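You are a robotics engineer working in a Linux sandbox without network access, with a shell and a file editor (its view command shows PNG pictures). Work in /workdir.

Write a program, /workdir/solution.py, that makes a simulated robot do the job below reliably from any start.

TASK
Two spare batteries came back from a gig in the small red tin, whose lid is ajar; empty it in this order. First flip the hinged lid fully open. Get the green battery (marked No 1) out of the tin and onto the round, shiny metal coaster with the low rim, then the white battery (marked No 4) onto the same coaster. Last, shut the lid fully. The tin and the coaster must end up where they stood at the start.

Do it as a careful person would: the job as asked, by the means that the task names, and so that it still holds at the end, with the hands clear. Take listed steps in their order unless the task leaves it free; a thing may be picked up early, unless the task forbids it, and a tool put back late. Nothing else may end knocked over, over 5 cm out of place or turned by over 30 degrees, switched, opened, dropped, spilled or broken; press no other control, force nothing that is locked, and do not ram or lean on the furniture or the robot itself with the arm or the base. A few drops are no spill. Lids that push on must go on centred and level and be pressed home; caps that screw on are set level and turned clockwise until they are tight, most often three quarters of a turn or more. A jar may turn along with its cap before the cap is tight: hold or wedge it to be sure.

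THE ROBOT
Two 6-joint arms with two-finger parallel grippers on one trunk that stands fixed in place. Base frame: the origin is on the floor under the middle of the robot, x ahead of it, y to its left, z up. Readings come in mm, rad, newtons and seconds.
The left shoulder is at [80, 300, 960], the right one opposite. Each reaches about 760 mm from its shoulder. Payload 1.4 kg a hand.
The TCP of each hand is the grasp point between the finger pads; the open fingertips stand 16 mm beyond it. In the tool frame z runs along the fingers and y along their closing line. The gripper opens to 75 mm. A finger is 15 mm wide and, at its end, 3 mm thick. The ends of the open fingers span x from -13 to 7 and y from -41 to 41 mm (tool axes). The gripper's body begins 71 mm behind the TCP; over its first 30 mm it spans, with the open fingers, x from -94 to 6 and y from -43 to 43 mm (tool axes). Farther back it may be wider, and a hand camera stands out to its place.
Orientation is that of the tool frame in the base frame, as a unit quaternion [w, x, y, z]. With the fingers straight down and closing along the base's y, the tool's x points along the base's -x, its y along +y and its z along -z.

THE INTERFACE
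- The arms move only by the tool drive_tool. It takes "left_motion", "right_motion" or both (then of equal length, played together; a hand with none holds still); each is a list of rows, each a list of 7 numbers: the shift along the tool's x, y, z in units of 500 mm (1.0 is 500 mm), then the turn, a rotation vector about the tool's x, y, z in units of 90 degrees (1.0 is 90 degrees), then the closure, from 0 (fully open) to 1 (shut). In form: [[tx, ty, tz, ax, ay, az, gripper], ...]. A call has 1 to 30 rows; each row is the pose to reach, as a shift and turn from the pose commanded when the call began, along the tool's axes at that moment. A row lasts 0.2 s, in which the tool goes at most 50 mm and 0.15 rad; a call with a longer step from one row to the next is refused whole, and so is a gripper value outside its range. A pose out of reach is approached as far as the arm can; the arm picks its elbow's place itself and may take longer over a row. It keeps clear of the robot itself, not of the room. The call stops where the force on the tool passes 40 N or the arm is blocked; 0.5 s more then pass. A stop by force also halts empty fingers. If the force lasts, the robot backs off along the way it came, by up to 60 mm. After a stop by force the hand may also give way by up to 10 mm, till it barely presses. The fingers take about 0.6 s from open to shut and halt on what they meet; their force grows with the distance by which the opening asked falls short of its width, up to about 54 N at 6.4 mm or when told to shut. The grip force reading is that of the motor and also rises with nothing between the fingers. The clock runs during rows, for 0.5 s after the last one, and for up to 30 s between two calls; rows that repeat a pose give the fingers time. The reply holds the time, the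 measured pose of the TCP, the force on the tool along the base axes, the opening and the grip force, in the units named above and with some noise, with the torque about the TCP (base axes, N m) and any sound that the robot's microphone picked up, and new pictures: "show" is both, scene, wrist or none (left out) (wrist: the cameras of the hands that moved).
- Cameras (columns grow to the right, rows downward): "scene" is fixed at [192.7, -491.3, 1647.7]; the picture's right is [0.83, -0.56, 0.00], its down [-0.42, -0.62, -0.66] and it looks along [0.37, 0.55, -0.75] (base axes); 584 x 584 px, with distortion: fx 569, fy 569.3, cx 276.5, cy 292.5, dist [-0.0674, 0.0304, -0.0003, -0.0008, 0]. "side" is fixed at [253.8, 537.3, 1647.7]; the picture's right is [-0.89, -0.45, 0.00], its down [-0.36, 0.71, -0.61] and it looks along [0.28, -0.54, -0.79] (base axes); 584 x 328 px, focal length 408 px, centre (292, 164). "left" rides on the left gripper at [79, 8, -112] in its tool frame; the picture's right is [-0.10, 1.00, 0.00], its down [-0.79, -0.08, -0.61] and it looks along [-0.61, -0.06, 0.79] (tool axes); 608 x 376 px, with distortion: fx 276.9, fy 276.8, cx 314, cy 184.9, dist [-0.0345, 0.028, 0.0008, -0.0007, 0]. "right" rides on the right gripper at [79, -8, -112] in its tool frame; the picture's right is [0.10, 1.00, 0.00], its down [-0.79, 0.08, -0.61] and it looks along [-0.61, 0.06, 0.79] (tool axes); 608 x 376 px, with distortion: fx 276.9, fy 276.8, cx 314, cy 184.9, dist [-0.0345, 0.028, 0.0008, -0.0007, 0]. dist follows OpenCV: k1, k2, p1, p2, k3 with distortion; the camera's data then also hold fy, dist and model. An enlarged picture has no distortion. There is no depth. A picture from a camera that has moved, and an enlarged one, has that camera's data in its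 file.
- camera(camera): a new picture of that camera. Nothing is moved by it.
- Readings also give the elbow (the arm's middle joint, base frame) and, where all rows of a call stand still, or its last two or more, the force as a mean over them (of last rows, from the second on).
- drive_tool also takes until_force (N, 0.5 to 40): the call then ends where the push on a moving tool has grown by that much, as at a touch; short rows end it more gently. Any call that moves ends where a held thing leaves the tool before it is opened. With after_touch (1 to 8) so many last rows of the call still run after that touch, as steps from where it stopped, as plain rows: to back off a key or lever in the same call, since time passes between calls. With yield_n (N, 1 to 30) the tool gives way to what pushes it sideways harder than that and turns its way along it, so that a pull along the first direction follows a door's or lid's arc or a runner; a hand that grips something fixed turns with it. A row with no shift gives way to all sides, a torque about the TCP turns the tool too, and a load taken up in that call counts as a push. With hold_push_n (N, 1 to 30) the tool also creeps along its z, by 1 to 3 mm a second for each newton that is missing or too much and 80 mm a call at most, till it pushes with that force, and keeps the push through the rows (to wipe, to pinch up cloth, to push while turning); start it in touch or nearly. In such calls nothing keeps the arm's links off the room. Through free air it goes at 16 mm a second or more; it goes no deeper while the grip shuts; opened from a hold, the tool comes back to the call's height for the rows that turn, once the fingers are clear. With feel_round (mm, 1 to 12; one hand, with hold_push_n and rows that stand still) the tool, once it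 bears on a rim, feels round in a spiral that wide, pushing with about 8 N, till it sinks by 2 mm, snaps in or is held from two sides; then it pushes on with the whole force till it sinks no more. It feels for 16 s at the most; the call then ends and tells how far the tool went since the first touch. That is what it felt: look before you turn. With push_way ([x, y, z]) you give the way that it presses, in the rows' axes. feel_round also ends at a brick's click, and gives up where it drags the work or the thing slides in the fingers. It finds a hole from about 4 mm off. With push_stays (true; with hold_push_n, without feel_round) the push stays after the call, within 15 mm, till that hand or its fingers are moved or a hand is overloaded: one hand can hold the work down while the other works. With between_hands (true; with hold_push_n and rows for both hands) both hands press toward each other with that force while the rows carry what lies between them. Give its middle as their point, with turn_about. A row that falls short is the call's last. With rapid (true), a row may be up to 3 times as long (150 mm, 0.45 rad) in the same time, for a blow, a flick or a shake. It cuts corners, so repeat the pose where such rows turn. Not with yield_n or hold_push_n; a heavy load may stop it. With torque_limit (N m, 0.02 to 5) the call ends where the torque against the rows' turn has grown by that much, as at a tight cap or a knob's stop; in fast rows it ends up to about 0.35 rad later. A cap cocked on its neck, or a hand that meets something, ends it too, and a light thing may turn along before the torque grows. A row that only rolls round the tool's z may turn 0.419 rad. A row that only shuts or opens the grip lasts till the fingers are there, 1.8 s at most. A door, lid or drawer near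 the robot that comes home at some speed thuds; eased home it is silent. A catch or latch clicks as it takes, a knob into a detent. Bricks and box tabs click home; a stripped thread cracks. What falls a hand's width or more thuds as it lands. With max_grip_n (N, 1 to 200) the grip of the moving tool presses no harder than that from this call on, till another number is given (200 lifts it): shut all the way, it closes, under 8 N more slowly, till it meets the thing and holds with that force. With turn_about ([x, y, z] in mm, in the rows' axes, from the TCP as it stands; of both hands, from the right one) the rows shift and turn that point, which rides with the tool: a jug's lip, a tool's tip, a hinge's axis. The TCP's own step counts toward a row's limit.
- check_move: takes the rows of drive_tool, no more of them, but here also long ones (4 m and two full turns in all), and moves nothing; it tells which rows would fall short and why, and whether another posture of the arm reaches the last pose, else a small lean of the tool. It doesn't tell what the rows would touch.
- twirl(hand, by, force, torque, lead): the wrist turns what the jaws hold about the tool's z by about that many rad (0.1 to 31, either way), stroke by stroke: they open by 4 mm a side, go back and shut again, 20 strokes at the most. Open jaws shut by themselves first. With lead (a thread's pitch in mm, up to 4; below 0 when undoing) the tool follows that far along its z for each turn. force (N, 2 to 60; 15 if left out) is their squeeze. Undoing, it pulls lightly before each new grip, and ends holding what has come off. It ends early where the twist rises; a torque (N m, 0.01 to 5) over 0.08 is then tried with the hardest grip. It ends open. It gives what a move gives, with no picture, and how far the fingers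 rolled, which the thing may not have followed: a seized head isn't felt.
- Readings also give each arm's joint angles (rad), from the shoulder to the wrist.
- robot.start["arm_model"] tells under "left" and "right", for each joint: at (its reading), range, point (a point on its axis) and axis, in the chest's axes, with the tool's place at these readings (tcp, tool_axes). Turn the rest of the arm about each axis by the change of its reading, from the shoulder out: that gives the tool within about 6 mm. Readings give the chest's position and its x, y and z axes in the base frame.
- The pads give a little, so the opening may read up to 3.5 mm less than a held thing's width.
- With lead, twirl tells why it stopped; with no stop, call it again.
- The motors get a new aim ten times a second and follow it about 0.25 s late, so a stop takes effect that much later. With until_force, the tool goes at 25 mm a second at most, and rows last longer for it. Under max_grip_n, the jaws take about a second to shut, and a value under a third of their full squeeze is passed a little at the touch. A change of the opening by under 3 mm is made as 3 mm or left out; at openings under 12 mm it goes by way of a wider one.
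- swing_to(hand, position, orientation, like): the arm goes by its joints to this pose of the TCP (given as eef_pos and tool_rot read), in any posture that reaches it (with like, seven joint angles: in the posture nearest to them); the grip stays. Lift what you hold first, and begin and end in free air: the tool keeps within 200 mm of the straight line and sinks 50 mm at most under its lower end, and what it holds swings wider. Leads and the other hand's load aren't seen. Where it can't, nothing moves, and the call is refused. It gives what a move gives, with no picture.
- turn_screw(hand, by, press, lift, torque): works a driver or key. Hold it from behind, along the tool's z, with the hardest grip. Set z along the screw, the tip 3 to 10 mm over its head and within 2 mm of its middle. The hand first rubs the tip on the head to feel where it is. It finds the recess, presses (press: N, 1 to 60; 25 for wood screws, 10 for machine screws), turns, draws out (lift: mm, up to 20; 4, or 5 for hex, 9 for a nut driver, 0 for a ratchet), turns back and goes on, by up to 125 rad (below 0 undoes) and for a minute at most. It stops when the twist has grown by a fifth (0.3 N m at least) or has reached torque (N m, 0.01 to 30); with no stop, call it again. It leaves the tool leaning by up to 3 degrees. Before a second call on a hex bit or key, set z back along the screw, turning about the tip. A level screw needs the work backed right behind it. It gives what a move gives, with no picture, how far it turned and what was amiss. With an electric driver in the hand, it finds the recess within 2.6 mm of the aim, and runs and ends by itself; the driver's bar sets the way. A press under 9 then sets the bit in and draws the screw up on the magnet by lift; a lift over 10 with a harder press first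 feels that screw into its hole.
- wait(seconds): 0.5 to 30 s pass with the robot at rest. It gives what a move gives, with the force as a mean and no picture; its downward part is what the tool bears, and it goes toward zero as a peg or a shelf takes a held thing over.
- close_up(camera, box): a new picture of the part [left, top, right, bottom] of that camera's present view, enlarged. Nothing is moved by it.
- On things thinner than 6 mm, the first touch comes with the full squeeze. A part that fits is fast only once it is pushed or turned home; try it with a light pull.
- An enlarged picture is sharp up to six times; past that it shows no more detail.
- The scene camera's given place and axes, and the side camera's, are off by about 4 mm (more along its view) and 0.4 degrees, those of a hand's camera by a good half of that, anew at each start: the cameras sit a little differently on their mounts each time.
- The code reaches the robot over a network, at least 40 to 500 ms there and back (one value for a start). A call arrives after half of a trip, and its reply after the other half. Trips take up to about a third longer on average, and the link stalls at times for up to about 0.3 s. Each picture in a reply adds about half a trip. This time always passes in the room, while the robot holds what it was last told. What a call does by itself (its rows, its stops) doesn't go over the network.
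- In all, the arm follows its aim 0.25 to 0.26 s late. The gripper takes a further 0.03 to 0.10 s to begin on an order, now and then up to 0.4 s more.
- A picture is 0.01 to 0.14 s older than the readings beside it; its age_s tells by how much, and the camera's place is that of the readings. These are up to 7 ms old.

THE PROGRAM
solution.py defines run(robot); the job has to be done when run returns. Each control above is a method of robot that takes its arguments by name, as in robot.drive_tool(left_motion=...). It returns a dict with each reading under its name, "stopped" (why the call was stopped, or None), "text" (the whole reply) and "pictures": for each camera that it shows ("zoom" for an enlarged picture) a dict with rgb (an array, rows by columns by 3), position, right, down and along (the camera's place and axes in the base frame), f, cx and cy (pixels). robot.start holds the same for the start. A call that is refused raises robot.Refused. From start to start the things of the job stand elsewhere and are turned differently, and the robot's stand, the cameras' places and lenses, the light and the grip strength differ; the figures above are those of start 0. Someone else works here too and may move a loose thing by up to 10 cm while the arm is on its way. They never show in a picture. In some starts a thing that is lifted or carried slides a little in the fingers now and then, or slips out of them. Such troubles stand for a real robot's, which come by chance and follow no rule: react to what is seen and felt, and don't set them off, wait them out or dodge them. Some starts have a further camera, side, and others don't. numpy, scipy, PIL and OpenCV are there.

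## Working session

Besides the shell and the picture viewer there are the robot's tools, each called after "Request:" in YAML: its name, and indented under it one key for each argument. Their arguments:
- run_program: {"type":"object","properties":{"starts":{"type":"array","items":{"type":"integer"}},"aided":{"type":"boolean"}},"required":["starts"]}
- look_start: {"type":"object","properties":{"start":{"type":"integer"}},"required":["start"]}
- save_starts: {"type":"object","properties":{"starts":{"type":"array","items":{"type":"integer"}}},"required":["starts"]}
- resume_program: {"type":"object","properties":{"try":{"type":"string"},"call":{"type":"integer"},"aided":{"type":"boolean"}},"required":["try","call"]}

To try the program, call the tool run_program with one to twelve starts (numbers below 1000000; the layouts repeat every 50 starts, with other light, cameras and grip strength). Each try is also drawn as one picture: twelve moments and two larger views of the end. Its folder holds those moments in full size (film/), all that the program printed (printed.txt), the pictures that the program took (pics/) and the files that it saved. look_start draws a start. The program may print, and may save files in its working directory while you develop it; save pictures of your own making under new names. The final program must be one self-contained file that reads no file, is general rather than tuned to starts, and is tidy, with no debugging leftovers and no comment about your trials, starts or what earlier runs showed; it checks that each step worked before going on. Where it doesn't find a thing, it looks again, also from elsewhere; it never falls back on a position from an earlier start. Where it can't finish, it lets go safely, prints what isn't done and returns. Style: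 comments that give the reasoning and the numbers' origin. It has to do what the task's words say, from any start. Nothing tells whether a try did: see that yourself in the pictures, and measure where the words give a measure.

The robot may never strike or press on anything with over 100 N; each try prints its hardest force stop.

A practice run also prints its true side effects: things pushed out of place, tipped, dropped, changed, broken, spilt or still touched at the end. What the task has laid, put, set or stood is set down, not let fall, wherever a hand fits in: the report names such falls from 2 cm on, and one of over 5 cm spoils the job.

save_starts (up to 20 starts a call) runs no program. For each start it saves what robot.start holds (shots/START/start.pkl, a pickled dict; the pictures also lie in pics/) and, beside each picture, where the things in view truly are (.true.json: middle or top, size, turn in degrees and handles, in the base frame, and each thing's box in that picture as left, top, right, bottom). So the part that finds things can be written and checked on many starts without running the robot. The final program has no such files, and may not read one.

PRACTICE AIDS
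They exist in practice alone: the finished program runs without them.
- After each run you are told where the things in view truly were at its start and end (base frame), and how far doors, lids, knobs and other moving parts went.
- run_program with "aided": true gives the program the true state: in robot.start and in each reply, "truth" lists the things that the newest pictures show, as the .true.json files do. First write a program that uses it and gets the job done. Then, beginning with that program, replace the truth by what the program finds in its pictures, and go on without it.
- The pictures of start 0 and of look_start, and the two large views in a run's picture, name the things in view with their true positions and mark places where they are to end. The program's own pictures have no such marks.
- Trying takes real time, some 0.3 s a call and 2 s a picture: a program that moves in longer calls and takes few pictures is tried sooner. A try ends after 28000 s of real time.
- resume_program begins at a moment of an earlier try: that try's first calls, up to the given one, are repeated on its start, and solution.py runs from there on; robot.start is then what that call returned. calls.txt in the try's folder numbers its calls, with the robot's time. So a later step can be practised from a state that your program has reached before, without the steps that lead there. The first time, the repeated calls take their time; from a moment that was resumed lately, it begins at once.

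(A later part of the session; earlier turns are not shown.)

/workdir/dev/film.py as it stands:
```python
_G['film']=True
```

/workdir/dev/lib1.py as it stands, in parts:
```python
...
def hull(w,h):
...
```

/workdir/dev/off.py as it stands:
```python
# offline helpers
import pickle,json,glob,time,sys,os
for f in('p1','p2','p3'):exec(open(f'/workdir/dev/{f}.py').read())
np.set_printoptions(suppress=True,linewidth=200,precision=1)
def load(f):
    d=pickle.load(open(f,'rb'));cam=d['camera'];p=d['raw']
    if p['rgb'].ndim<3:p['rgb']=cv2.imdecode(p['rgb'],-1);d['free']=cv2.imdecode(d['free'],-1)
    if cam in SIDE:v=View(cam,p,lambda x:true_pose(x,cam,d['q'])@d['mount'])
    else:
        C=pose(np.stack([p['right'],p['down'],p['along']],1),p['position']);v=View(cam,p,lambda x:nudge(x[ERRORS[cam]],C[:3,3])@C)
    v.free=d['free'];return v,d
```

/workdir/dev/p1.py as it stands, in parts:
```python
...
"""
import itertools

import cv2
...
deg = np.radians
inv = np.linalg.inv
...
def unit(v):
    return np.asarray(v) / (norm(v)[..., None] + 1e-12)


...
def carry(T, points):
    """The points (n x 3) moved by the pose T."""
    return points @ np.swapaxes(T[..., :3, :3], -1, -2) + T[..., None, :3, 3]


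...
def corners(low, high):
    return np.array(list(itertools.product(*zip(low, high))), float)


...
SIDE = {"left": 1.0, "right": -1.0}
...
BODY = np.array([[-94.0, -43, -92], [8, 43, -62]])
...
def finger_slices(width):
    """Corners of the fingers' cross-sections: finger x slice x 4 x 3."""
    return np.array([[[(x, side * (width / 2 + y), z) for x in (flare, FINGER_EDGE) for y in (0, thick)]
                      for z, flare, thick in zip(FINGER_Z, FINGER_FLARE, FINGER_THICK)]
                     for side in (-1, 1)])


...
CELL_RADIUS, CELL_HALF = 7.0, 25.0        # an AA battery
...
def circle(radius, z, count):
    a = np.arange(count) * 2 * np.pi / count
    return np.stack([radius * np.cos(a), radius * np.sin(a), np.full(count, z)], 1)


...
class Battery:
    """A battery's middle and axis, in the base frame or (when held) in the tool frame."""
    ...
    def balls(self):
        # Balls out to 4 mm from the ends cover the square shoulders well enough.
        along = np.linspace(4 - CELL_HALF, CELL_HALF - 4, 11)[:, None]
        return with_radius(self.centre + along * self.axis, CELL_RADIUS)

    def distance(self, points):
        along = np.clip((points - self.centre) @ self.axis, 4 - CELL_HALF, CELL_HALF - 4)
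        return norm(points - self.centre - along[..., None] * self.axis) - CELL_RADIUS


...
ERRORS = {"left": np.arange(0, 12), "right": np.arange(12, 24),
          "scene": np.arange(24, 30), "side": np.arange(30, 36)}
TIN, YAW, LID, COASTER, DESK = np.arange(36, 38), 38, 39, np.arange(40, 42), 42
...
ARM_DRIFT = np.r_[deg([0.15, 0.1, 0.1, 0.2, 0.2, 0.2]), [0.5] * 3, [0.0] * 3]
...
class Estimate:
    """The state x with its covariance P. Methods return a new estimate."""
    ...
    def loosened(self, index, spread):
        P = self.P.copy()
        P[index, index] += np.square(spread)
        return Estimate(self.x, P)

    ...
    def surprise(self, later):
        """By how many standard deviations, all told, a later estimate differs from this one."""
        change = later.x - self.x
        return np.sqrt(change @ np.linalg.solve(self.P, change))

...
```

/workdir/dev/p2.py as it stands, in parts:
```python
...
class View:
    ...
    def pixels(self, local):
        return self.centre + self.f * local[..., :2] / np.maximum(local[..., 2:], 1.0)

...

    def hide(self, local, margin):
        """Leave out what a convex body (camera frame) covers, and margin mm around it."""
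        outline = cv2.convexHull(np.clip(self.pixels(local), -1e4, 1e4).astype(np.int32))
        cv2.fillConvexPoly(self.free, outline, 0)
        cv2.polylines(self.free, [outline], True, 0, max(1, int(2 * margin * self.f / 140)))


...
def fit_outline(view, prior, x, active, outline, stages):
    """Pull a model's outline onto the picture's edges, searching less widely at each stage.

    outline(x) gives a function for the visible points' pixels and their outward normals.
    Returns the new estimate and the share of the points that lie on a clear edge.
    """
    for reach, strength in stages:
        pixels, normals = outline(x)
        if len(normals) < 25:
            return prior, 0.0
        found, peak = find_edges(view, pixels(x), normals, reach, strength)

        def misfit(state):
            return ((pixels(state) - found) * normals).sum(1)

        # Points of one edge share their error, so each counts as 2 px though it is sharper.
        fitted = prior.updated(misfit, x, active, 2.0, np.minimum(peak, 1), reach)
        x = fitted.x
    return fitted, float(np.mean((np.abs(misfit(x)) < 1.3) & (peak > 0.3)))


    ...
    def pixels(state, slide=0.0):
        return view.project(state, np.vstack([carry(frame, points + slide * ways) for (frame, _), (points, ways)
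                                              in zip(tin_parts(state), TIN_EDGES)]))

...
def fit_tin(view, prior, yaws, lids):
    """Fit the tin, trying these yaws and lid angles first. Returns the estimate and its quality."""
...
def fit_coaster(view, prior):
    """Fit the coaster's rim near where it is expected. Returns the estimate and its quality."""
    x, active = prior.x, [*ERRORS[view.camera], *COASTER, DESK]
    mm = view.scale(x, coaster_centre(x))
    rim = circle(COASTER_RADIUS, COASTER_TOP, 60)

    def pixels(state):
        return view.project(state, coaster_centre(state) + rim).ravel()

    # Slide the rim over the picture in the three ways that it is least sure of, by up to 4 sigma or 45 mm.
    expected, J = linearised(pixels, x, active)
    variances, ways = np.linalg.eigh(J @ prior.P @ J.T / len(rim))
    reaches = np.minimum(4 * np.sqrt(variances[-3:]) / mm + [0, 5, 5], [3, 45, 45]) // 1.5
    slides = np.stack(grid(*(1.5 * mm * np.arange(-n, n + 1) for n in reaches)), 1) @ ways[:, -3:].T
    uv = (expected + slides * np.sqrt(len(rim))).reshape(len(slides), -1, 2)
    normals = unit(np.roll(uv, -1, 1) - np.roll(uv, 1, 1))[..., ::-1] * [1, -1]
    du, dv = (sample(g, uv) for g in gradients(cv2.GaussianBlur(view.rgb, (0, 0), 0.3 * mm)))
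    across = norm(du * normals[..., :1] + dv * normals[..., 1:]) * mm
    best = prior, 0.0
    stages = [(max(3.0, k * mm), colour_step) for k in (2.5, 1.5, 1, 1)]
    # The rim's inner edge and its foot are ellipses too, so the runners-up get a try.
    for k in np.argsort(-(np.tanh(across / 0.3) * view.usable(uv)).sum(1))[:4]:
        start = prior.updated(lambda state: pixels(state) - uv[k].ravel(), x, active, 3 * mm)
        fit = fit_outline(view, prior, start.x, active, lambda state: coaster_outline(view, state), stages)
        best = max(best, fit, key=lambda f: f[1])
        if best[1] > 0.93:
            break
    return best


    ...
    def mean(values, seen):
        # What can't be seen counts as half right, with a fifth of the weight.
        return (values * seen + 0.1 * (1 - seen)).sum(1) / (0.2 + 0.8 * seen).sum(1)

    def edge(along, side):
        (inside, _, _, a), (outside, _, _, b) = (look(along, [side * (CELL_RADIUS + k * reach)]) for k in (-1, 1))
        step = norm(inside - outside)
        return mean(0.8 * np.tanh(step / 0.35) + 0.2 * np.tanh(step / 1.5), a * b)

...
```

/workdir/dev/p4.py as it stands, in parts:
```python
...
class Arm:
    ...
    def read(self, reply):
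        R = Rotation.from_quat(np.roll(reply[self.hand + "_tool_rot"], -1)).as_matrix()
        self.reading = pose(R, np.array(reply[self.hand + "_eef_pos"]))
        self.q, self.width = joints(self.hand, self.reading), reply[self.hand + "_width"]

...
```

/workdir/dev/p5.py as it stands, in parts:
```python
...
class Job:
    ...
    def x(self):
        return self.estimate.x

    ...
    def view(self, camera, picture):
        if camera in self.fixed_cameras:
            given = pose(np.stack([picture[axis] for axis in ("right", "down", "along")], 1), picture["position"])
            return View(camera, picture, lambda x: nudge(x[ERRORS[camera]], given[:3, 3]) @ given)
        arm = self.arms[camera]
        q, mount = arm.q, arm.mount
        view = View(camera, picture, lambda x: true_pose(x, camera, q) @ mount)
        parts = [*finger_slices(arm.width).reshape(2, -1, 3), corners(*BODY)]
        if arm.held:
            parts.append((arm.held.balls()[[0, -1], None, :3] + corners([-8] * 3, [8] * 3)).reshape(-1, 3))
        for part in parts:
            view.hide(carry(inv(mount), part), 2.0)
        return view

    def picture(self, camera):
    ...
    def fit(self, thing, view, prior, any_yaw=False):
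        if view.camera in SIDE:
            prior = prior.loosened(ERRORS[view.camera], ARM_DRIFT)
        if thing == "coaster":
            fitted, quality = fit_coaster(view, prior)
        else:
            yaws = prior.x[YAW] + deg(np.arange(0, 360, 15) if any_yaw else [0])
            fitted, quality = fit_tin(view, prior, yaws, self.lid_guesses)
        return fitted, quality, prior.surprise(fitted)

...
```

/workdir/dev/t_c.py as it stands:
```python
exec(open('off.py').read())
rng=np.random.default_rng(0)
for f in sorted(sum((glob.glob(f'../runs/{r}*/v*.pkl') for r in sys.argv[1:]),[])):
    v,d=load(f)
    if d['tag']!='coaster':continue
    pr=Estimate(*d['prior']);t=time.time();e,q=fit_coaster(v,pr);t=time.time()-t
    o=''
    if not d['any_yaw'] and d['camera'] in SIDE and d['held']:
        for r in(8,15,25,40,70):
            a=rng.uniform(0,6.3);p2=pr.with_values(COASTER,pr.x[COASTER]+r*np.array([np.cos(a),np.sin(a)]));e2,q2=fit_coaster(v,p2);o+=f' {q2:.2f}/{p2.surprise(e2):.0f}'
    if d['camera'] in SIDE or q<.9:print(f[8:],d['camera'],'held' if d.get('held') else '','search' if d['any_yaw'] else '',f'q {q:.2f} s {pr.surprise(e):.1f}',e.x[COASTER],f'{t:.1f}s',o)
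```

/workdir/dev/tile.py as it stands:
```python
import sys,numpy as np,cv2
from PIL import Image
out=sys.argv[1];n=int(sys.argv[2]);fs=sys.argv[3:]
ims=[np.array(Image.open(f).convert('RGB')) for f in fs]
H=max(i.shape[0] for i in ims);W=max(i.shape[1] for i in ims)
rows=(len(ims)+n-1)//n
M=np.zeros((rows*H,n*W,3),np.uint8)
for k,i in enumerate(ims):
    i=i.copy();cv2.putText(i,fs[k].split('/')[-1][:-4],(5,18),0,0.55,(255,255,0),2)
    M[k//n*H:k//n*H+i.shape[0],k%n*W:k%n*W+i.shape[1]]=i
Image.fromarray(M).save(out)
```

```bash
cd /workdir/dev; sed -i "s/pr=Estimate(\*d\['prior'\]);/pr=Estimate(*d['prior']);pr=pr.loosened(ERRORS[d['camera']],ARM_DRIFT) if d['camera'] in SIDE else pr;/" t_c.py; sed -i 's/for k in (2.5, 1.5, 1, 1)\]/for k in (3, 2.5, 2, 1.5, 1, 1)]/' p2.py; python3 t_c.py 011 012 014
```

```text
011_start17/v14.pkl left   q 1.00 s 1.1 [523.4 -19.9] 0.3s 
011_start17/v22.pkl left held  q 1.00 s 1.6 [522.7 -19.6] 0.0s  1.00/2 0.25/6 0.13/2 0.09/2 0.30/1
011_start17/v23.pkl left held  q 1.00 s 0.7 [522.6 -19.6] 0.0s  0.76/3 0.25/4 0.16/2 0.08/3 0.13/2
011_start17/v26.pkl left   q 1.00 s 1.1 [522.5 -19.6] 0.0s 
011_start17/v31.pkl left   q 1.00 s 0.7 [522.5 -19.8] 0.0s 
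011_start17/v39.pkl left held  q 0.97 s 1.1 [522.3 -19.8] 0.0s  0.58/6 0.59/6 0.22/4 0.20/3 0.10/2
011_start17/v42.pkl left   q 1.00 s 0.6 [522.3 -19.8] 0.0s 
012_start0/v13.pkl left   q 1.00 s 1.4 [738.6 -16.5] 0.0s 
012_start0/v21.pkl left held  q 0.78 s 1.8 [738.6 -16.5] 0.1s  0.77/5 0.61/6 0.40/4 0.12/1 0.09/3
012_start0/v22.pkl left held  q 0.76 s 0.3 [738.6 -16.5] 0.1s  0.70/2 0.73/3 0.20/2 0.12/4 0.09/4
012_start0/v25.pkl left   q 0.99 s 1.5 [738.8 -16.6] 0.0s 
014_start2/v16.pkl left   q 1.00 s 1.6 [754.3  -2.8] 0.0s 
014_start2/v26.pkl right   q 1.00 s 1.4 [756.1  -1.7] 0.2s 
014_start2/v29.pkl left   q 1.00 s 1.3 [756.9  -1.2] 0.0s 
014_start2/v33.pkl left held  q 0.77 s 2.2 [757.2  -1.3] 0.1s  0.47/2 0.78/1 0.71/2 0.43/4 0.45/6
014_start2/v36.pkl left   q 0.93 s 1.3 [757.2  -1.4] 0.0s 
014_start2/v40.pkl left   q 0.96 s 0.9 [757.2  -1.4] 0.0s 
014_start2/v50.pkl left   q 0.93 s 1.4 [757.2  -1.4] 0.0s 
014_start2/v55.pkl left held  q 0.59 s 1.0 [757.3  -1.4] 0.1s  0.51/2 0.47/4 0.35/6 0.41/7 0.20/8
014_start2/v58.pkl left   q 0.89 s 1.3 [757.3  -1.4] 0.1s 
014_start21/v06.pkl side   q 0.83 s 0.4 [ 782.9 -124.6] 0.1s 
014_start21/v14.pkl left   q 1.00 s 3.7 [ 781.3 -121.7] 0.2s 
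014_start21/v15.pkl left  search q 0.60 s 0.6 [ 817.9 -167.9] 0.2s 
014_start21/v16.pkl left  search q 0.47 s 1.1 [645.5 -23.7] 0.2s 
014_start21/v17.pkl left  search q 0.52 s 1.2 [ 801.6 -161.4] 0.2s 
014_start21/v19.pkl left   q 1.00 s 3.7 [ 781.2 -121.9] 0.1s 
014_start21/v20.pkl left  search q 0.68 s 1.3 [ 785.3 -138.9] 0.2s 
014_start21/v21.pkl left  search q 0.46 s 1.7 [680.1 -57.1] 0.2s 
014_start21/v22.pkl left  search q 0.54 s 1.3 [ 795.  -155.9] 0.2s 
014_start21/v24.pkl left   q 1.00 s 3.7 [ 781.3 -122.1] 0.2s 
014_start21/v25.pkl left  search q 0.69 s 1.4 [ 786.4 -139. ] 0.2s 
014_start21/v26.pkl left  search q 0.49 s 1.3 [673.  -46.8] 0.3s 
014_start21/v27.pkl left  search q 0.58 s 1.3 [ 801.  -162.8] 0.2s 
```

```bash
cd /workdir/dev; python3 - <<'E'
s=open('p2.py').read()
s=s.replace('''    def hide(self, local, margin):
        """Leave out what a convex body (camera frame) covers, and margin mm around it."""
        outline = cv2.convexHull(np.clip(self.pixels(local), -1e4, 1e4).astype(np.int32))
        cv2.fillConvexPoly(self.free, outline, 0)
        cv2.polylines(self.free, [outline], True, 0, max(1, int(2 * margin * self.f / 140)))
''','''    def without(self, bodies):
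        """The view less what some convex bodies (corners in the camera's frame) cover, and 2 mm around them."""
        view = copy.copy(self)
        view.free = self.free.copy()
        for body in bodies:
            outline = cv2.convexHull(np.clip(self.pixels(body), -1e4, 1e4).astype(np.int32))
            cv2.fillConvexPoly(view.free, outline, 0)
            cv2.polylines(view.free, [outline], True, 0, 1 + int(4 * self.f / max(body[:, 2].max(), 100)))
        return view
''')
s=s.replace('''    return fitted, float(np.mean((np.abs(misfit(x)) < 1.3) & (peak > 0.3)))''','''    good = normals[(np.abs(misfit(x)) < 1.3) & (peak > 0.3)]
    return fitted, np.linalg.eigvals(inv(normals.T @ normals + 1e-3 * np.eye(2)) @ good.T @ good).real.min()''')
s=s.replace('''    Returns the new estimate and the share of the points that lie on a clear edge.''','''    Returns the new estimate and its quality: the share of the points that lie on a clear edge,
    in the direction where that is worst, so that long edges can't make up for missed ends.''')
open('p2.py','w').write(s)
s=open('p1.py').read()
s=s.replace("import itertools\n","import copy\nimport itertools\n")
s=s.replace('''    def distance(self, points):''','''    def hull(self):
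        side = unit(np.cross(self.axis, [0.1, 0.1, 1]))
        axes = np.array([side, np.cross(self.axis, side), self.axis])
        return self.centre + np.vstack([circle(CELL_RADIUS, end, 8) for end in (-CELL_HALF, CELL_HALF)]) @ axes

    def distance(self, points):''')
open('p1.py','w').write(s)
s=open('p5.py').read()
s=s.replace('''        parts = [*finger_slices(arm.width).reshape(2, -1, 3), corners(*BODY)]
        if arm.held:
            parts.append((arm.held.balls()[[0, -1], None, :3] + corners([-8] * 3, [8] * 3)).reshape(-1, 3))
        for part in parts:
            view.hide(carry(inv(mount), part), 2.0)
        return view
''','''        parts = [*finger_slices(arm.width).reshape(2, -1, 3), corners(*BODY)] + ([arm.held.hull()] if arm.held else [])
        return view.without(carry(inv(mount), part) for part in parts)
''')
s=s.replace('''            fitted, quality = fit_coaster(view, prior)''','''            hulls = [carry(inv(view.place(self.x)), battery.hull()) for battery in self.batteries.values()]
            fitted, quality = fit_coaster(view.without(hulls), prior)''')
open('p5.py','w').write(s)
s=open('t_c.py').read()
s=s.replace("    pr=Estimate","    v=v.without([carry(inv(v.place(d['x'])),Battery(*b).hull()) for b in d['batteries'].values()])\n    pr=Estimate")
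open('t_c.py','w').write(s)
E
python3 t_c.py 011 012 014 | cut -c1-150; cat > t_t.py <<'E'
exec(open('off.py').read())
rng=np.random.default_rng(0)
for f in sorted(sum((glob.glob(f'../runs/{r}*/v*.pkl') for r in sys.argv[1:]),[])):
    v,d=load(f)
    if d['tag']!='tin':continue
    pr=Estimate(*d['prior']);pr=pr.loosened(ERRORS[d['camera']],ARM_DRIFT) if d['camera'] in SIDE else pr
    e,q=fit_tin(v,pr,pr.x[YAW]+deg(np.arange(0,360,15) if d['any_yaw'] else [0]),d['lids'])
    print(f[8:11]+f[-8:-4],d['camera'][0],f'{q:.2f}/{pr.surprise(e):.1f}',end=' | ')
E
python3 t_t.py 011 012 014
```

```text
011_start17/v14.pkl left   q 1.00 s 1.1 [523.4 -19.9] 0.2s 
011_start17/v22.pkl left held  q 1.00 s 1.6 [522.7 -19.6] 0.0s  1.00/2 0.18/6 0.02/2 0.03/1 0.12/1
011_start17/v23.pkl left held  q 1.00 s 0.7 [522.6 -19.6] 0.0s  0.64/3 0.17/4 0.05/2 0.05/3 0.06/2
011_start17/v26.pkl left   q 1.00 s 1.1 [522.5 -19.6] 0.0s 
011_start17/v31.pkl left   q 1.00 s 0.7 [522.5 -19.8] 0.0s 
011_start17/v39.pkl left held  q 1.00 s 1.1 [522.3 -19.8] 0.0s  0.56/6 0.48/6 0.05/3 0.03/1 0.06/1
011_start17/v42.pkl left   q 1.00 s 0.6 [522.3 -19.8] 0.0s 
012_start0/v13.pkl left   q 1.00 s 1.4 [738.6 -16.5] 0.0s 
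012_start0/v21.pkl left held  q 0.70 s 1.8 [738.6 -16.5] 0.1s  0.69/5 0.47/4 0.31/4 0.05/1 0.06/3
012_start0/v22.pkl left held  q 0.67 s 0.3 [738.6 -16.5] 0.1s  0.61/2 0.64/3 0.15/2 0.06/4 0.00/4
012_start0/v25.pkl left   q 1.00 s 1.5 [738.8 -16.6] 0.0s 
014_start2/v16.pkl left   q 1.00 s 1.6 [754.3  -2.8] 0.0s 
014_start2/v26.pkl right   q 1.00 s 1.4 [756.1  -1.7] 0.2s 
014_start2/v29.pkl left   q 1.00 s 1.3 [756.9  -1.2] 0.0s 
014_start2/v33.pkl left held  q 0.60 s 2.2 [757.2  -1.3] 0.1s  0.43/2 0.65/1 0.68/2 0.41/4 0.43/6
014_start2/v36.pkl left   q 0.93 s 1.2 [757.2  -1.4] 0.0s 
014_start2/v40.pkl left   q 1.00 s 0.9 [757.2  -1.4] 0.0s 
014_start2/v50.pkl left   q 0.96 s 1.4 [757.2  -1.4] 0.0s 
014_start2/v55.pkl left held  q 0.57 s 1.0 [757.3  -1.4] 0.1s  0.37/2 0.35/7 0.32/6 0.41/3 0.05/8
014_start2/v58.pkl left   q 0.92 s 1.3 [757.3  -1.4] 0.1s 
014_start21/v06.pkl side   q 0.78 s 0.4 [ 782.9 -124.6] 0.1s 
014_start21/v14.pkl left   q 1.00 s 3.7 [ 781.3 -121.7] 0.2s 
014_start21/v15.pkl left  search q 0.51 s 0.6 [ 817.9 -167.9] 0.3s 
014_start21/v16.pkl left  search q 0.45 s 1.1 [668.8 -43.2] 0.2s 
014_start21/v17.pkl left  search q 0.41 s 0.7 [ 872.4 -211.2] 0.2s 
014_start21/v19.pkl left   q 1.00 s 3.7 [ 781.2 -121.9] 0.2s 
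014_start21/v20.pkl left  search q 0.44 s 1.2 [ 799.2 -158.9] 0.2s 
014_start21/v21.pkl left  search q 0.36 s 1.3 [673.  -47.2] 0.2s 
014_start21/v22.pkl left  search q 0.40 s 0.9 [ 820.2 -175. ] 0.2s 
014_start21/v24.pkl left   q 1.00 s 3.7 [ 781.3 -122.1] 0.2s 
014_start21/v25.pkl left  search q 0.42 s 1.4 [ 786.4 -139. ] 0.3s 
014_start21/v26.pkl left  search q 0.45 s 1.3 [672.1 -45.8] 0.2s 
014_start21/v27.pkl left  search q 0.42 s 1.3 [ 801.  -162.8] 0.2s 
011/v01 s 0.99/4.0 | 011/v02 s 0.99/0.9 | 011/v03 s 1.00/1.1 | 011/v07 r 0.98/1.4 | 011/v08 r 0.98/2.1 | 011/v09 r 0.91/0.6 | 011/v10 r 0.86/0.9 | 011/v11 r 0.91/1.3 | 011/v16 l 0.79/1.3 | 011/v19 l 1.00/1.8 | 011/v29 l 0.91/1.2 | 011/v34 l 0.76/1.1 | 011/v36 l 0.96/1.1 | 011/v45 l 0.81/0.9 | 011/v46 l 0.94/0.9 | 011/v47 l 1.00/0.7 | 012/v01 s 0.97/4.0 | 012/v02 s 0.97/0.9 | 012/v03 s 1.00/1.3 | 012/v07 l 1.00/1.2 | 012/v08 l 0.99/0.8 | 012/v09 l 0.97/0.9 | 012/v10 l 0.98/0.2 | 012/v15 l 0.97/1.0 | 012/v18 l 1.00/0.9 | 012/v27 l 0.81/1.0 | 014/v01 s 0.98/4.1 | 014/v02 s 0.80/2.3 | 014/v03 s 0.85/0.7 | 014/v07 l 0.99/2.3 | 014/v08 l 0.99/2.8 | 014/v09 l 0.99/1.3 | 014/v10 l 0.90/0.6 | 014/v11 l 0.98/1.6 | 014/v12 l 0.91/1.1 | 014/v13 l 0.92/0.7 | 014/v17 l 0.98/0.8 | 014/v20 l 0.99/0.9 | 014/v38 l 0.99/1.5 | 014/v42 l 0.98/0.4 | 014/v44 l 1.00/0.7 | 014/v61 l 0.73/1.3 | 014/v62 l 0.76/2.5 | 014/v63 l 1.00/0.8 | 014/v01 s 0.75/4.1 | 014/v02 s 0.67/1.9 | 014/v03 s 0.63/0.8 | 014/v07 r 0.98/1.9 | 014/v08 r 0.98/1.7 | 014/v09 r 0.94/1.0 | 014/v10 r 0.95/0.9 | 014/v11 r 0.92/0.5 | 
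```

```bash
cd /workdir/dev; python3 - <<'E'
s=open('p2.py').read()
s=s.replace('''    good = normals[(np.abs(misfit(x)) < 1.3) & (peak > 0.3)]
    return fitted, np.linalg.eigvals(inv(normals.T @ normals + 1e-3 * np.eye(2)) @ good.T @ good).real.min()''','''    return fitted, float(np.mean((np.abs(misfit(x)) < 1.3) & (peak > 0.3)))''')
s=s.replace('''    Returns the new estimate and its quality: the share of the points that lie on a clear edge,
    in the direction where that is worst, so that long edges can't make up for missed ends.''','''    Returns the new estimate and its quality: the share of the points that lie on a clear edge.''')
open('p2.py','w').write(s)
E
cd ../runs; python3 ../dev/tile.py /tmp/o.png 2 014_start2/d61* 014_start2/d62* 014_start21/d02* 014_start21/d03*
```

```text
(no output)
```

View /tmp/o.png

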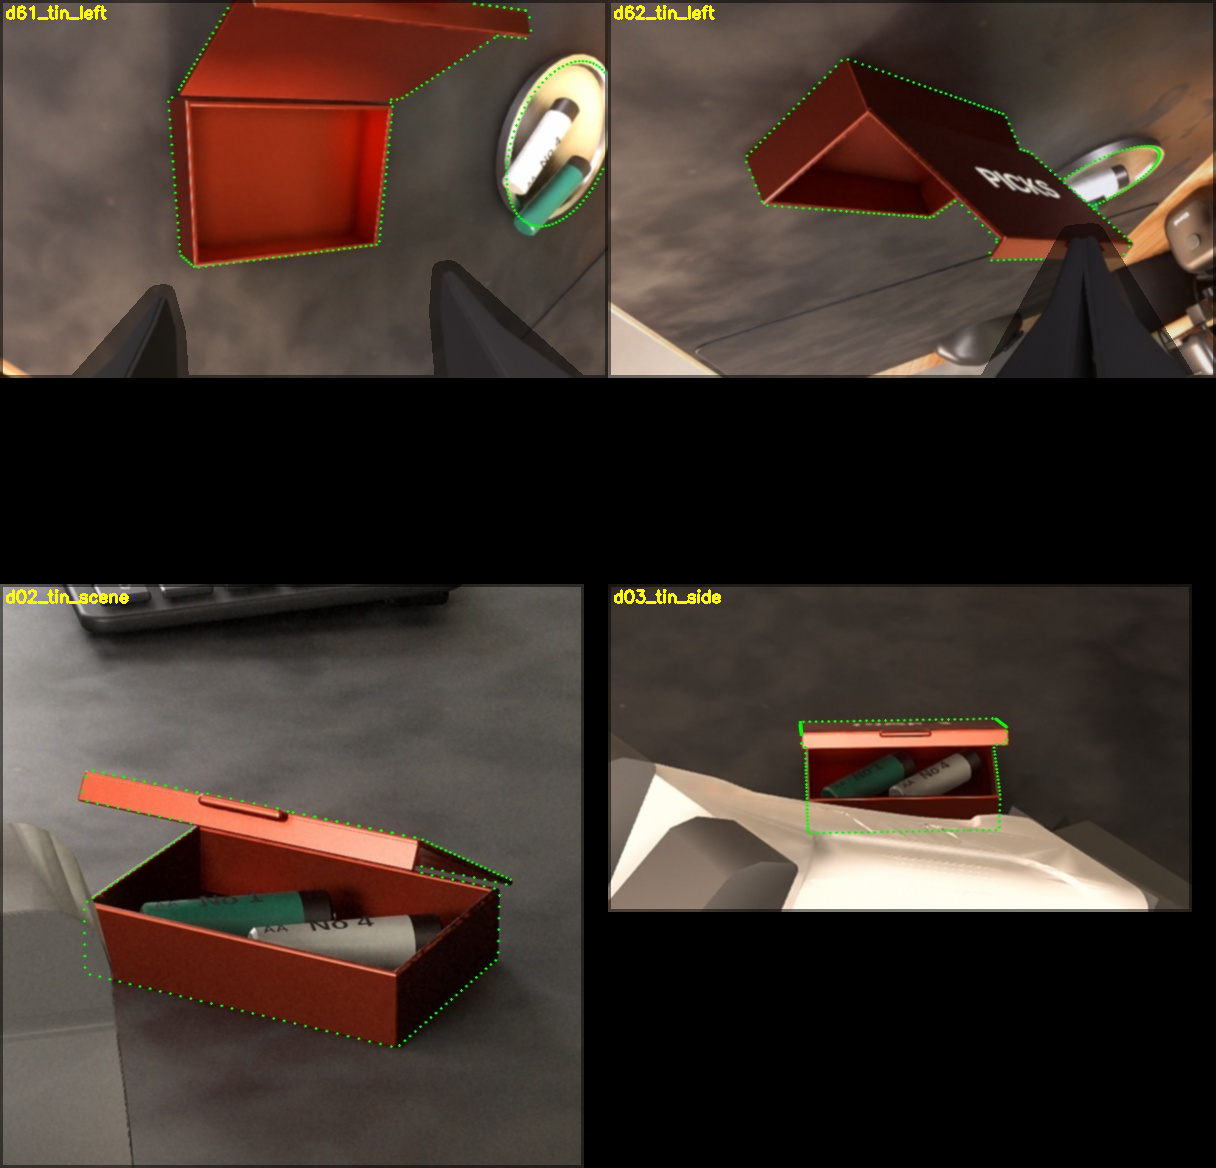

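```bash
cd /workdir/dev; ls; wc -l p*.py dbg.py film.py; cat p1.py
```

```text
base.py
cal1.pkl
cal1.py
cal2.py
cal3.py
dbg.py
e1.py
e2.py
e3.py
e4.py
film.py
fing.pkl
fing.py
grid.py
lib1.py
mk.sh
off.py
p1.py
p2.py
p3.py
p4.py
p5.py
r1.py
r2.py
reach.py
show.sh
t_b.py
t_c.py
t_carry.py
t_find.py
t_fr.py
t_kin.py
t_plan.py
t_r.py
t_t.py
t_v.py
tile.py
trk.py
  378 p1.py
  389 p2.py
  319 p3.py
   96 p4.py
  328 p5.py
   85 dbg.py
    1 film.py
 1596 total
"""Empty the pick tin: open its lid, lay both batteries on the coaster, shut the lid.

The arms' readings are off by up to 2 cm and 6 degrees, far more than the 6 mm between
the two batteries. So the program keeps one Kalman estimate of the things' places and of
the arms' errors, and corrects it with every picture by fitting the outlines of the tin
and the coaster, whose sizes are known. Every pose is picked from a grid of candidates by
reach and by clearance. Lengths are in mm and angles in rad unless stated otherwise.
"""
import copy
import itertools

import cv2
import numpy as np
from scipy.spatial.transform import Rotation

deg = np.radians
inv = np.linalg.inv
UP = np.array([0.0, 0.0, 1.0])


class Mishap(Exception):
    """Something did not go as planned; the step looks again and starts over."""


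class Failed(Exception):
    """A step of the job could not be done."""


# ------------------------------------------------------------------------------ geometry
# All of these take single values or stacks of them.

def norm(v):
    return np.linalg.norm(v, axis=-1)


def unit(v):
    return np.asarray(v) / (norm(v)[..., None] + 1e-12)


def turn(axis, angle):
    """Rotation about axis 0 (x), 1 (y) or 2 (z)."""
    i, j = (axis + 1) % 3, (axis + 2) % 3
    R = np.zeros(np.shape(angle) + (3, 3))
    R[..., axis, axis] = 1
    R[..., i, i] = R[..., j, j] = np.cos(angle)
    R[..., j, i], R[..., i, j] = np.sin(angle), -np.sin(angle)
    return R


def from_rotvec(v):
    return Rotation.from_rotvec(v).as_matrix()


def to_rotvec(R):
    return Rotation.from_matrix(R).as_rotvec()


def pose(R, p):
    T = np.zeros(np.broadcast_shapes(R.shape[:-2], np.shape(p)[:-1]) + (4, 4))
    T[..., :3, :3], T[..., :3, 3], T[..., 3, 3] = R, p, 1
    return T


def carry(T, points):
    """The points (n x 3) moved by the pose T."""
    return points @ np.swapaxes(T[..., :3, :3], -1, -2) + T[..., None, :3, 3]


def shifted(T, by):
    return pose(T[..., :3, :3], T[..., :3, 3] + by)


def nudge(six, about):
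    """A small shift and turn about a point, as a pose."""
    R = from_rotvec(six[3:])
    return pose(R, six[:3] + about - R @ about)


def grid(*axes):
    """All combinations of the values, one array for each argument."""
    return [a.ravel() for a in np.meshgrid(*axes, indexing="ij")]


def corners(low, high):
    return np.array(list(itertools.product(*zip(low, high))), float)


def attitude(heading, lean, roll=0.0):
    """Fingers down, leaned out toward a heading, then rolled about their own axis."""
    return turn(2, heading) @ turn(1, np.pi - lean) @ turn(2, roll)


# ---------------------------------------------------------------------------- the robot
# Link sizes and joint ranges as robot.start["arm_model"] gives them. The six joints are
# counted as: heading, shoulder, elbow, wrist pitch, wrist sideways, roll.

SIDE = {"left": 1.0, "right": -1.0}
UPPER_ARM, FOREARM, WRIST_LINK, SHOULDER_OUT = 264.0, 252.2, 74.1, 20.0
ELBOW_STRAIGHT = 0.24
WRIST_TO_TCP = np.array([44.0, 0.0, 166.2])
# 0.05 rad inside the ranges, and the elbow 0.2 rad (3 mm) short of straight, where it would flip.
JOINT_LOW = np.array([-1.5, -1.0, ELBOW_STRAIGHT + 0.2, -1.48, -1.48, -2.0])
JOINT_HIGH = np.array([1.5, 1.6, 3.0, 1.48, 1.48, 2.0])
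FULL_WIDTH = 75.0


def arm_base(hand):
    return np.array([60.0, 300.0 * SIDE[hand], 960.0])


def forward(hand, q):
    heading, shoulder, elbow, pitch, sideways, roll = np.moveaxis(q, -1, 0)
    fore, wrist = shoulder + elbow - ELBOW_STRAIGHT, shoulder + elbow + pitch
    links = ((UPPER_ARM, shoulder), (FOREARM, fore), (WRIST_LINK, wrist))
    out = SHOULDER_OUT + sum(length * np.sin(a) for length, a in links)
    up = sum(length * np.cos(a) for length, a in links)
    centre = np.stack([out * np.cos(heading), out * np.sin(heading), up], -1)
    R = turn(2, heading) @ turn(1, wrist) @ turn(0, -sideways) @ turn(2, roll)
    return pose(R, arm_base(hand) + centre + R @ WRIST_TO_TCP)


def joints(hand, T):
    """Joint angles for a tool pose; beyond reach the elbow comes out straight."""
    R = T[..., :3, :3]
    x, y, z = np.moveaxis(T[..., :3, 3] - R @ WRIST_TO_TCP - arm_base(hand), -1, 0)
    heading = np.arctan2(y, x)
    S = turn(2, -heading) @ R
    wrist = np.arctan2(S[..., 0, 2], S[..., 2, 2]) % (2 * np.pi)
    sideways = np.arcsin(np.clip(S[..., 1, 2], -1, 1))
    roll = np.arctan2(S[..., 1, 0], S[..., 1, 1])
    out = np.hypot(x, y) - SHOULDER_OUT - WRIST_LINK * np.sin(wrist)
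    up = z - WRIST_LINK * np.cos(wrist)
    span, slope = np.hypot(out, up), np.arctan2(out, up)

    def angle_at(near, far):
        return np.arccos(np.clip((near**2 + span**2 - far**2) / (2 * near * span), -1, 1))

    shoulder = slope - angle_at(UPPER_ARM, FOREARM)
    elbow = slope + angle_at(FOREARM, UPPER_ARM) - shoulder + ELBOW_STRAIGHT
    return np.stack([heading, shoulder, elbow, wrist - shoulder - elbow, sideways, roll], -1)


def camera_mount(hand):
    """A hand camera's nominal pose in the tool frame (columns: right, down, along)."""
    along = unit([-0.61, -0.0595 * SIDE[hand], 0.79])
    right = unit(np.cross(along, UP))
    return pose(np.stack([right, np.cross(along, right), along], 1), [79.4, 7.8 * SIDE[hand], -112.6])


# A finger's shape in the tool frame, measured in side and front pictures of the gripper:
# its edge toward the camera is straight, the other edge flares, and it thickens from 3 mm.
FINGER_Z = np.array([-64.0, -58, -50, -37, -27, -12, 3, 16])
FINGER_FLARE = np.array([-94.0, -94, -75, -52, -44, -32, -19, -7])
FINGER_THICK = np.array([21.0, 21, 21, 17, 13, 7.5, 5, 3])
FINGER_EDGE = 6.5
FINGERTIP = np.array([0.0, 0.0, 16.0])
BODY = np.array([[-94.0, -43, -92], [8, 43, -62]])
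# The wrist motors and the camera's cube as (centre, radius) balls.
BALLS = [(np.array([-44.0, 0, z]), 32.0) for z in (-115, -155, -195, -235)]
CAMERA_BALL = 17.0
# The body and camera sit 60 to 150 mm behind the tips, where a degree or two of error
# shows, so they count as this much bigger than they are.
BULK_MARGIN = 4.0


def finger_slices(width):
    """Corners of the fingers' cross-sections: finger x slice x 4 x 3."""
    return np.array([[[(x, side * (width / 2 + y), z) for x in (flare, FINGER_EDGE) for y in (0, thick)]
                      for z, flare, thick in zip(FINGER_Z, FINGER_FLARE, FINGER_THICK)]
                     for side in (-1, 1)])


def hand_balls(hand):
    mount = camera_mount(hand)
    cube = mount[:3, 3] - 11 * mount[:3, 2]
    stalk = [(np.array([x, 0, -125.0]), 8.0) for x in (0, 20, 40, 60)]
    return BALLS + stalk + [(cube, CAMERA_BALL)]


def with_radius(points, radius):
    """Points as balls (x, y, z, radius)."""
    return np.column_stack([points, np.full(len(points), radius)])


def finger_outline(width):
    return with_radius(finger_slices(width).reshape(-1, 3), 0.0)


def bulk_outline(hand):
    """Balls that bound the hand behind its fingers, to test it against the desk."""
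    balls = [(*centre, radius + BULK_MARGIN) for centre, radius in hand_balls(hand)]
    return np.vstack([with_radius(corners(*BODY), BULK_MARGIN), balls])


def hand_distance(hand, width, points):
    """Distance of points (tool frame) from the hand; below zero inside it."""
    def solid(*faces):
        outside = np.sqrt(sum(np.maximum(f, 0)**2 for f in faces))
        return outside + np.minimum(np.maximum.reduce(faces), 0)

    x, y, z = np.moveaxis(points, -1, 0)
    gap = np.abs(y) - width / 2
    # 0.76 and 0.95 are the cosines of the flare's and the back's slopes.
    finger = solid(np.maximum(x - FINGER_EDGE, 0.76 * (np.interp(z, FINGER_Z, FINGER_FLARE) - x)),
                   np.maximum(-gap, 0.95 * (gap - np.interp(z, FINGER_Z, FINGER_THICK))),
                   np.maximum(z - FINGER_Z[-1], FINGER_Z[0] - z))
    bulk = solid(*(np.maximum(low - v, v - high) for v, low, high in zip((x, y, z), *BODY)))
    for (cx, cy, cz), radius in hand_balls(hand):
        bulk = np.minimum(bulk, np.sqrt((x - cx)**2 + (y - cy)**2 + (z - cz)**2) - radius)
    return np.minimum(finger, bulk - BULK_MARGIN)


# --------------------------------------------------------------------------- the things
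# Sizes as fitted to close-ups from many sides. The tin's frame: origin under its middle,
# x along the hinge, y toward the hinge. The lid's frame: the same when shut, but with its
# origin on the hinge.

TIN_BOX = np.array([[-45.0, -30, 0], [45, 30, 19.4]])
TIN_FLOOR = 2.0
HINGE = np.array([0.0, 32, 21])
LID_BOXES = np.array([[[-47.4, -64.3, -0.6], [47.4, 0.5, 0.7]],      # plate
                      [[-47.4, -64.3, -7.1], [47.4, -63.3, 0.7]],    # front skirt
                      [[-11.6, -68.8, -1.0], [11.6, -63.3, 0.5]]])   # thumb tab
LID_AJAR, LID_STOP = deg(30), deg(115)
# What lies on the coaster rests level with its rim, which therefore stops nothing from rolling off.
COASTER_RADIUS, COASTER_TOP = 43.0, 8.0
CELL_RADIUS, CELL_HALF = 7.0, 25.0        # an AA battery
DESK_HEIGHT = 933.0                       # only the first guess: the estimate refines it


def lid_frame(angle):
    return pose(turn(0, -np.asarray(angle)), HINGE)


def circle(radius, z, count):
    a = np.arange(count) * 2 * np.pi / count
    return np.stack([radius * np.cos(a), radius * np.sin(a), np.full(count, z)], 1)


def box_edges(box, step):
    """Points along a box's twelve edges, and each one's edge direction."""
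    points, directions = [], []
    for axis, size in enumerate(box[1] - box[0]):
        count = int(size / step)
        for others, k in itertools.product(itertools.product((0, 1), repeat=2), range(count)):
            points.append(box[0] + np.insert(np.array(others, float), axis, (k + 0.5) / count) * (box[1] - box[0]))
            directions.append(np.eye(3)[axis])
    return np.array(points), np.array(directions)


class Battery:
    """A battery's middle and axis, in the base frame or (when held) in the tool frame."""

    def __init__(self, centre, axis):
        self.centre, self.axis = centre, axis

    def moved(self, T):
        return Battery(T[:3, :3] @ self.centre + T[:3, 3], T[:3, :3] @ self.axis)

    def frame(self):
        """For a battery that lies flat: x along it, z up."""
        return pose(turn(2, np.arctan2(self.axis[1], self.axis[0])), self.centre)

    def balls(self):
        # Balls out to 4 mm from the ends cover the square shoulders well enough.
        along = np.linspace(4 - CELL_HALF, CELL_HALF - 4, 11)[:, None]
        return with_radius(self.centre + along * self.axis, CELL_RADIUS)

    def hull(self):
        side = unit(np.cross(self.axis, [0.1, 0.1, 1]))
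        axes = np.array([side, np.cross(self.axis, side), self.axis])
        return self.centre + np.vstack([circle(CELL_RADIUS, end, 8) for end in (-CELL_HALF, CELL_HALF)]) @ axes

    def distance(self, points):
        along = np.clip((points - self.centre) @ self.axis, 4 - CELL_HALF, CELL_HALF - 4)
        return norm(points - self.centre - along[..., None] * self.axis) - CELL_RADIUS


# ------------------------------------------------------------------------- the estimate
# One state vector: for each arm six joint offsets and a shift and turn of its base; for
# each fixed camera a shift and turn; the tin's x, y, yaw and lid angle; the coaster's x, y;
# the desk's height.

ERRORS = {"left": np.arange(0, 12), "right": np.arange(12, 24),
          "scene": np.arange(24, 30), "side": np.arange(30, 36)}
TIN, YAW, LID, COASTER, DESK = np.arange(36, 38), 38, 39, np.arange(40, 42), 42
# Spreads as found by comparing readings with pictures; the wrist joints err most.
ARM_SPREAD = np.r_[deg([0.5, 0.5, 0.7, 2.5, 1.5, 2.0]), [4.0] * 3, deg([0.4] * 3)]
CAMERA_SPREAD = np.r_[[4.0] * 3, deg([0.4] * 3)]
# Backlash and flexing, which change from one posture to the next.
ARM_DRIFT = np.r_[deg([0.15, 0.1, 0.1, 0.2, 0.2, 0.2]), [0.5] * 3, [0.0] * 3]


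def tin_frame(x):
    return pose(turn(2, x[YAW]), np.r_[x[TIN], x[DESK]])


def coaster_centre(x):
    return np.r_[x[COASTER], x[DESK]]


def frame_of(x, place):
    """The frame that whatever lies in the tin, on the coaster or on the mat moves along with."""
    if place == "tin":
        return tin_frame(x)
    return pose(np.eye(3), coaster_centre(x) if place == "coaster" else x[DESK] * UP)


def in_tin(x, points):
    return (np.abs((points[..., :2] - x[TIN]) @ turn(2, x[YAW])[:2, :2]) < TIN_BOX[1, :2]).all(-1)


def on_coaster(x, points):
    return norm(points[..., :2] - x[COASTER]) < COASTER_RADIUS


def place_of(x, point):
    return "tin" if in_tin(x, point) else "coaster" if on_coaster(x, point) else "mat"


def floor_under(x, points):
    return x[DESK] + TIN_FLOOR * in_tin(x, points) + COASTER_TOP * on_coaster(x, points)


def true_pose(x, hand, q):
    """Where the tool really is when the joints read q."""
    error = x[ERRORS[hand]]
    return nudge(error[6:], arm_base(hand)) @ forward(hand, q + error[:6])


def linearised(function, x, active):
    """A function's value at the state x, and its slopes along the active parts of the state."""
    value = function(x)
    J = np.zeros((len(value), len(x)))
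    for i in active:
        J[:, i] = (function(x + 1e-5 * (np.arange(len(x)) == i)) - value) / 1e-5
    return value, J


class Estimate:
    """The state x with its covariance P. Methods return a new estimate."""

    def __init__(self, x, P):
        self.x, self.P = x, P

    @staticmethod
    def initial():
        spread = np.r_[ARM_SPREAD, ARM_SPREAD, CAMERA_SPREAD, CAMERA_SPREAD, 100, 100, 1, 1, 100, 100, 8]
        return Estimate(np.zeros(len(spread)), np.diag(spread**2)).with_values([LID, DESK], [LID_AJAR, DESK_HEIGHT])

    def loosened(self, index, spread):
        P = self.P.copy()
        P[index, index] += np.square(spread)
        return Estimate(self.x, P)

    def with_values(self, index, values):
        x = self.x.copy()
        x[index] = values
        return Estimate(x, self.P)

    def surprise(self, later):
        """By how many standard deviations, all told, a later estimate differs from this one."""
        change = later.x - self.x
        return np.sqrt(change @ np.linalg.solve(self.P, change))

    def updated(self, misfit, around, active, noise, weight=1.0, cutoff=np.inf):
        """Kalman update that drives misfit(x) to zero, linearised at the state `around`.

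        Misfits beyond the cutoff lose weight (Cauchy), so stray edges do little harm.
        """
        r, J = linearised(misfit, around, active)
        x, prior = around, inv(self.P)
        for k in range(6):
            w = weight / noise**2 / (1 + ((r + J @ (x - around)) * (2 + k) / cutoff)**2)
            P = inv(prior + J.T @ (J * w[:, None]))
            x = self.x - P @ J.T @ (w * (r + J @ (self.x - around)))
        return Estimate(x, (P + P.T) / 2)
```

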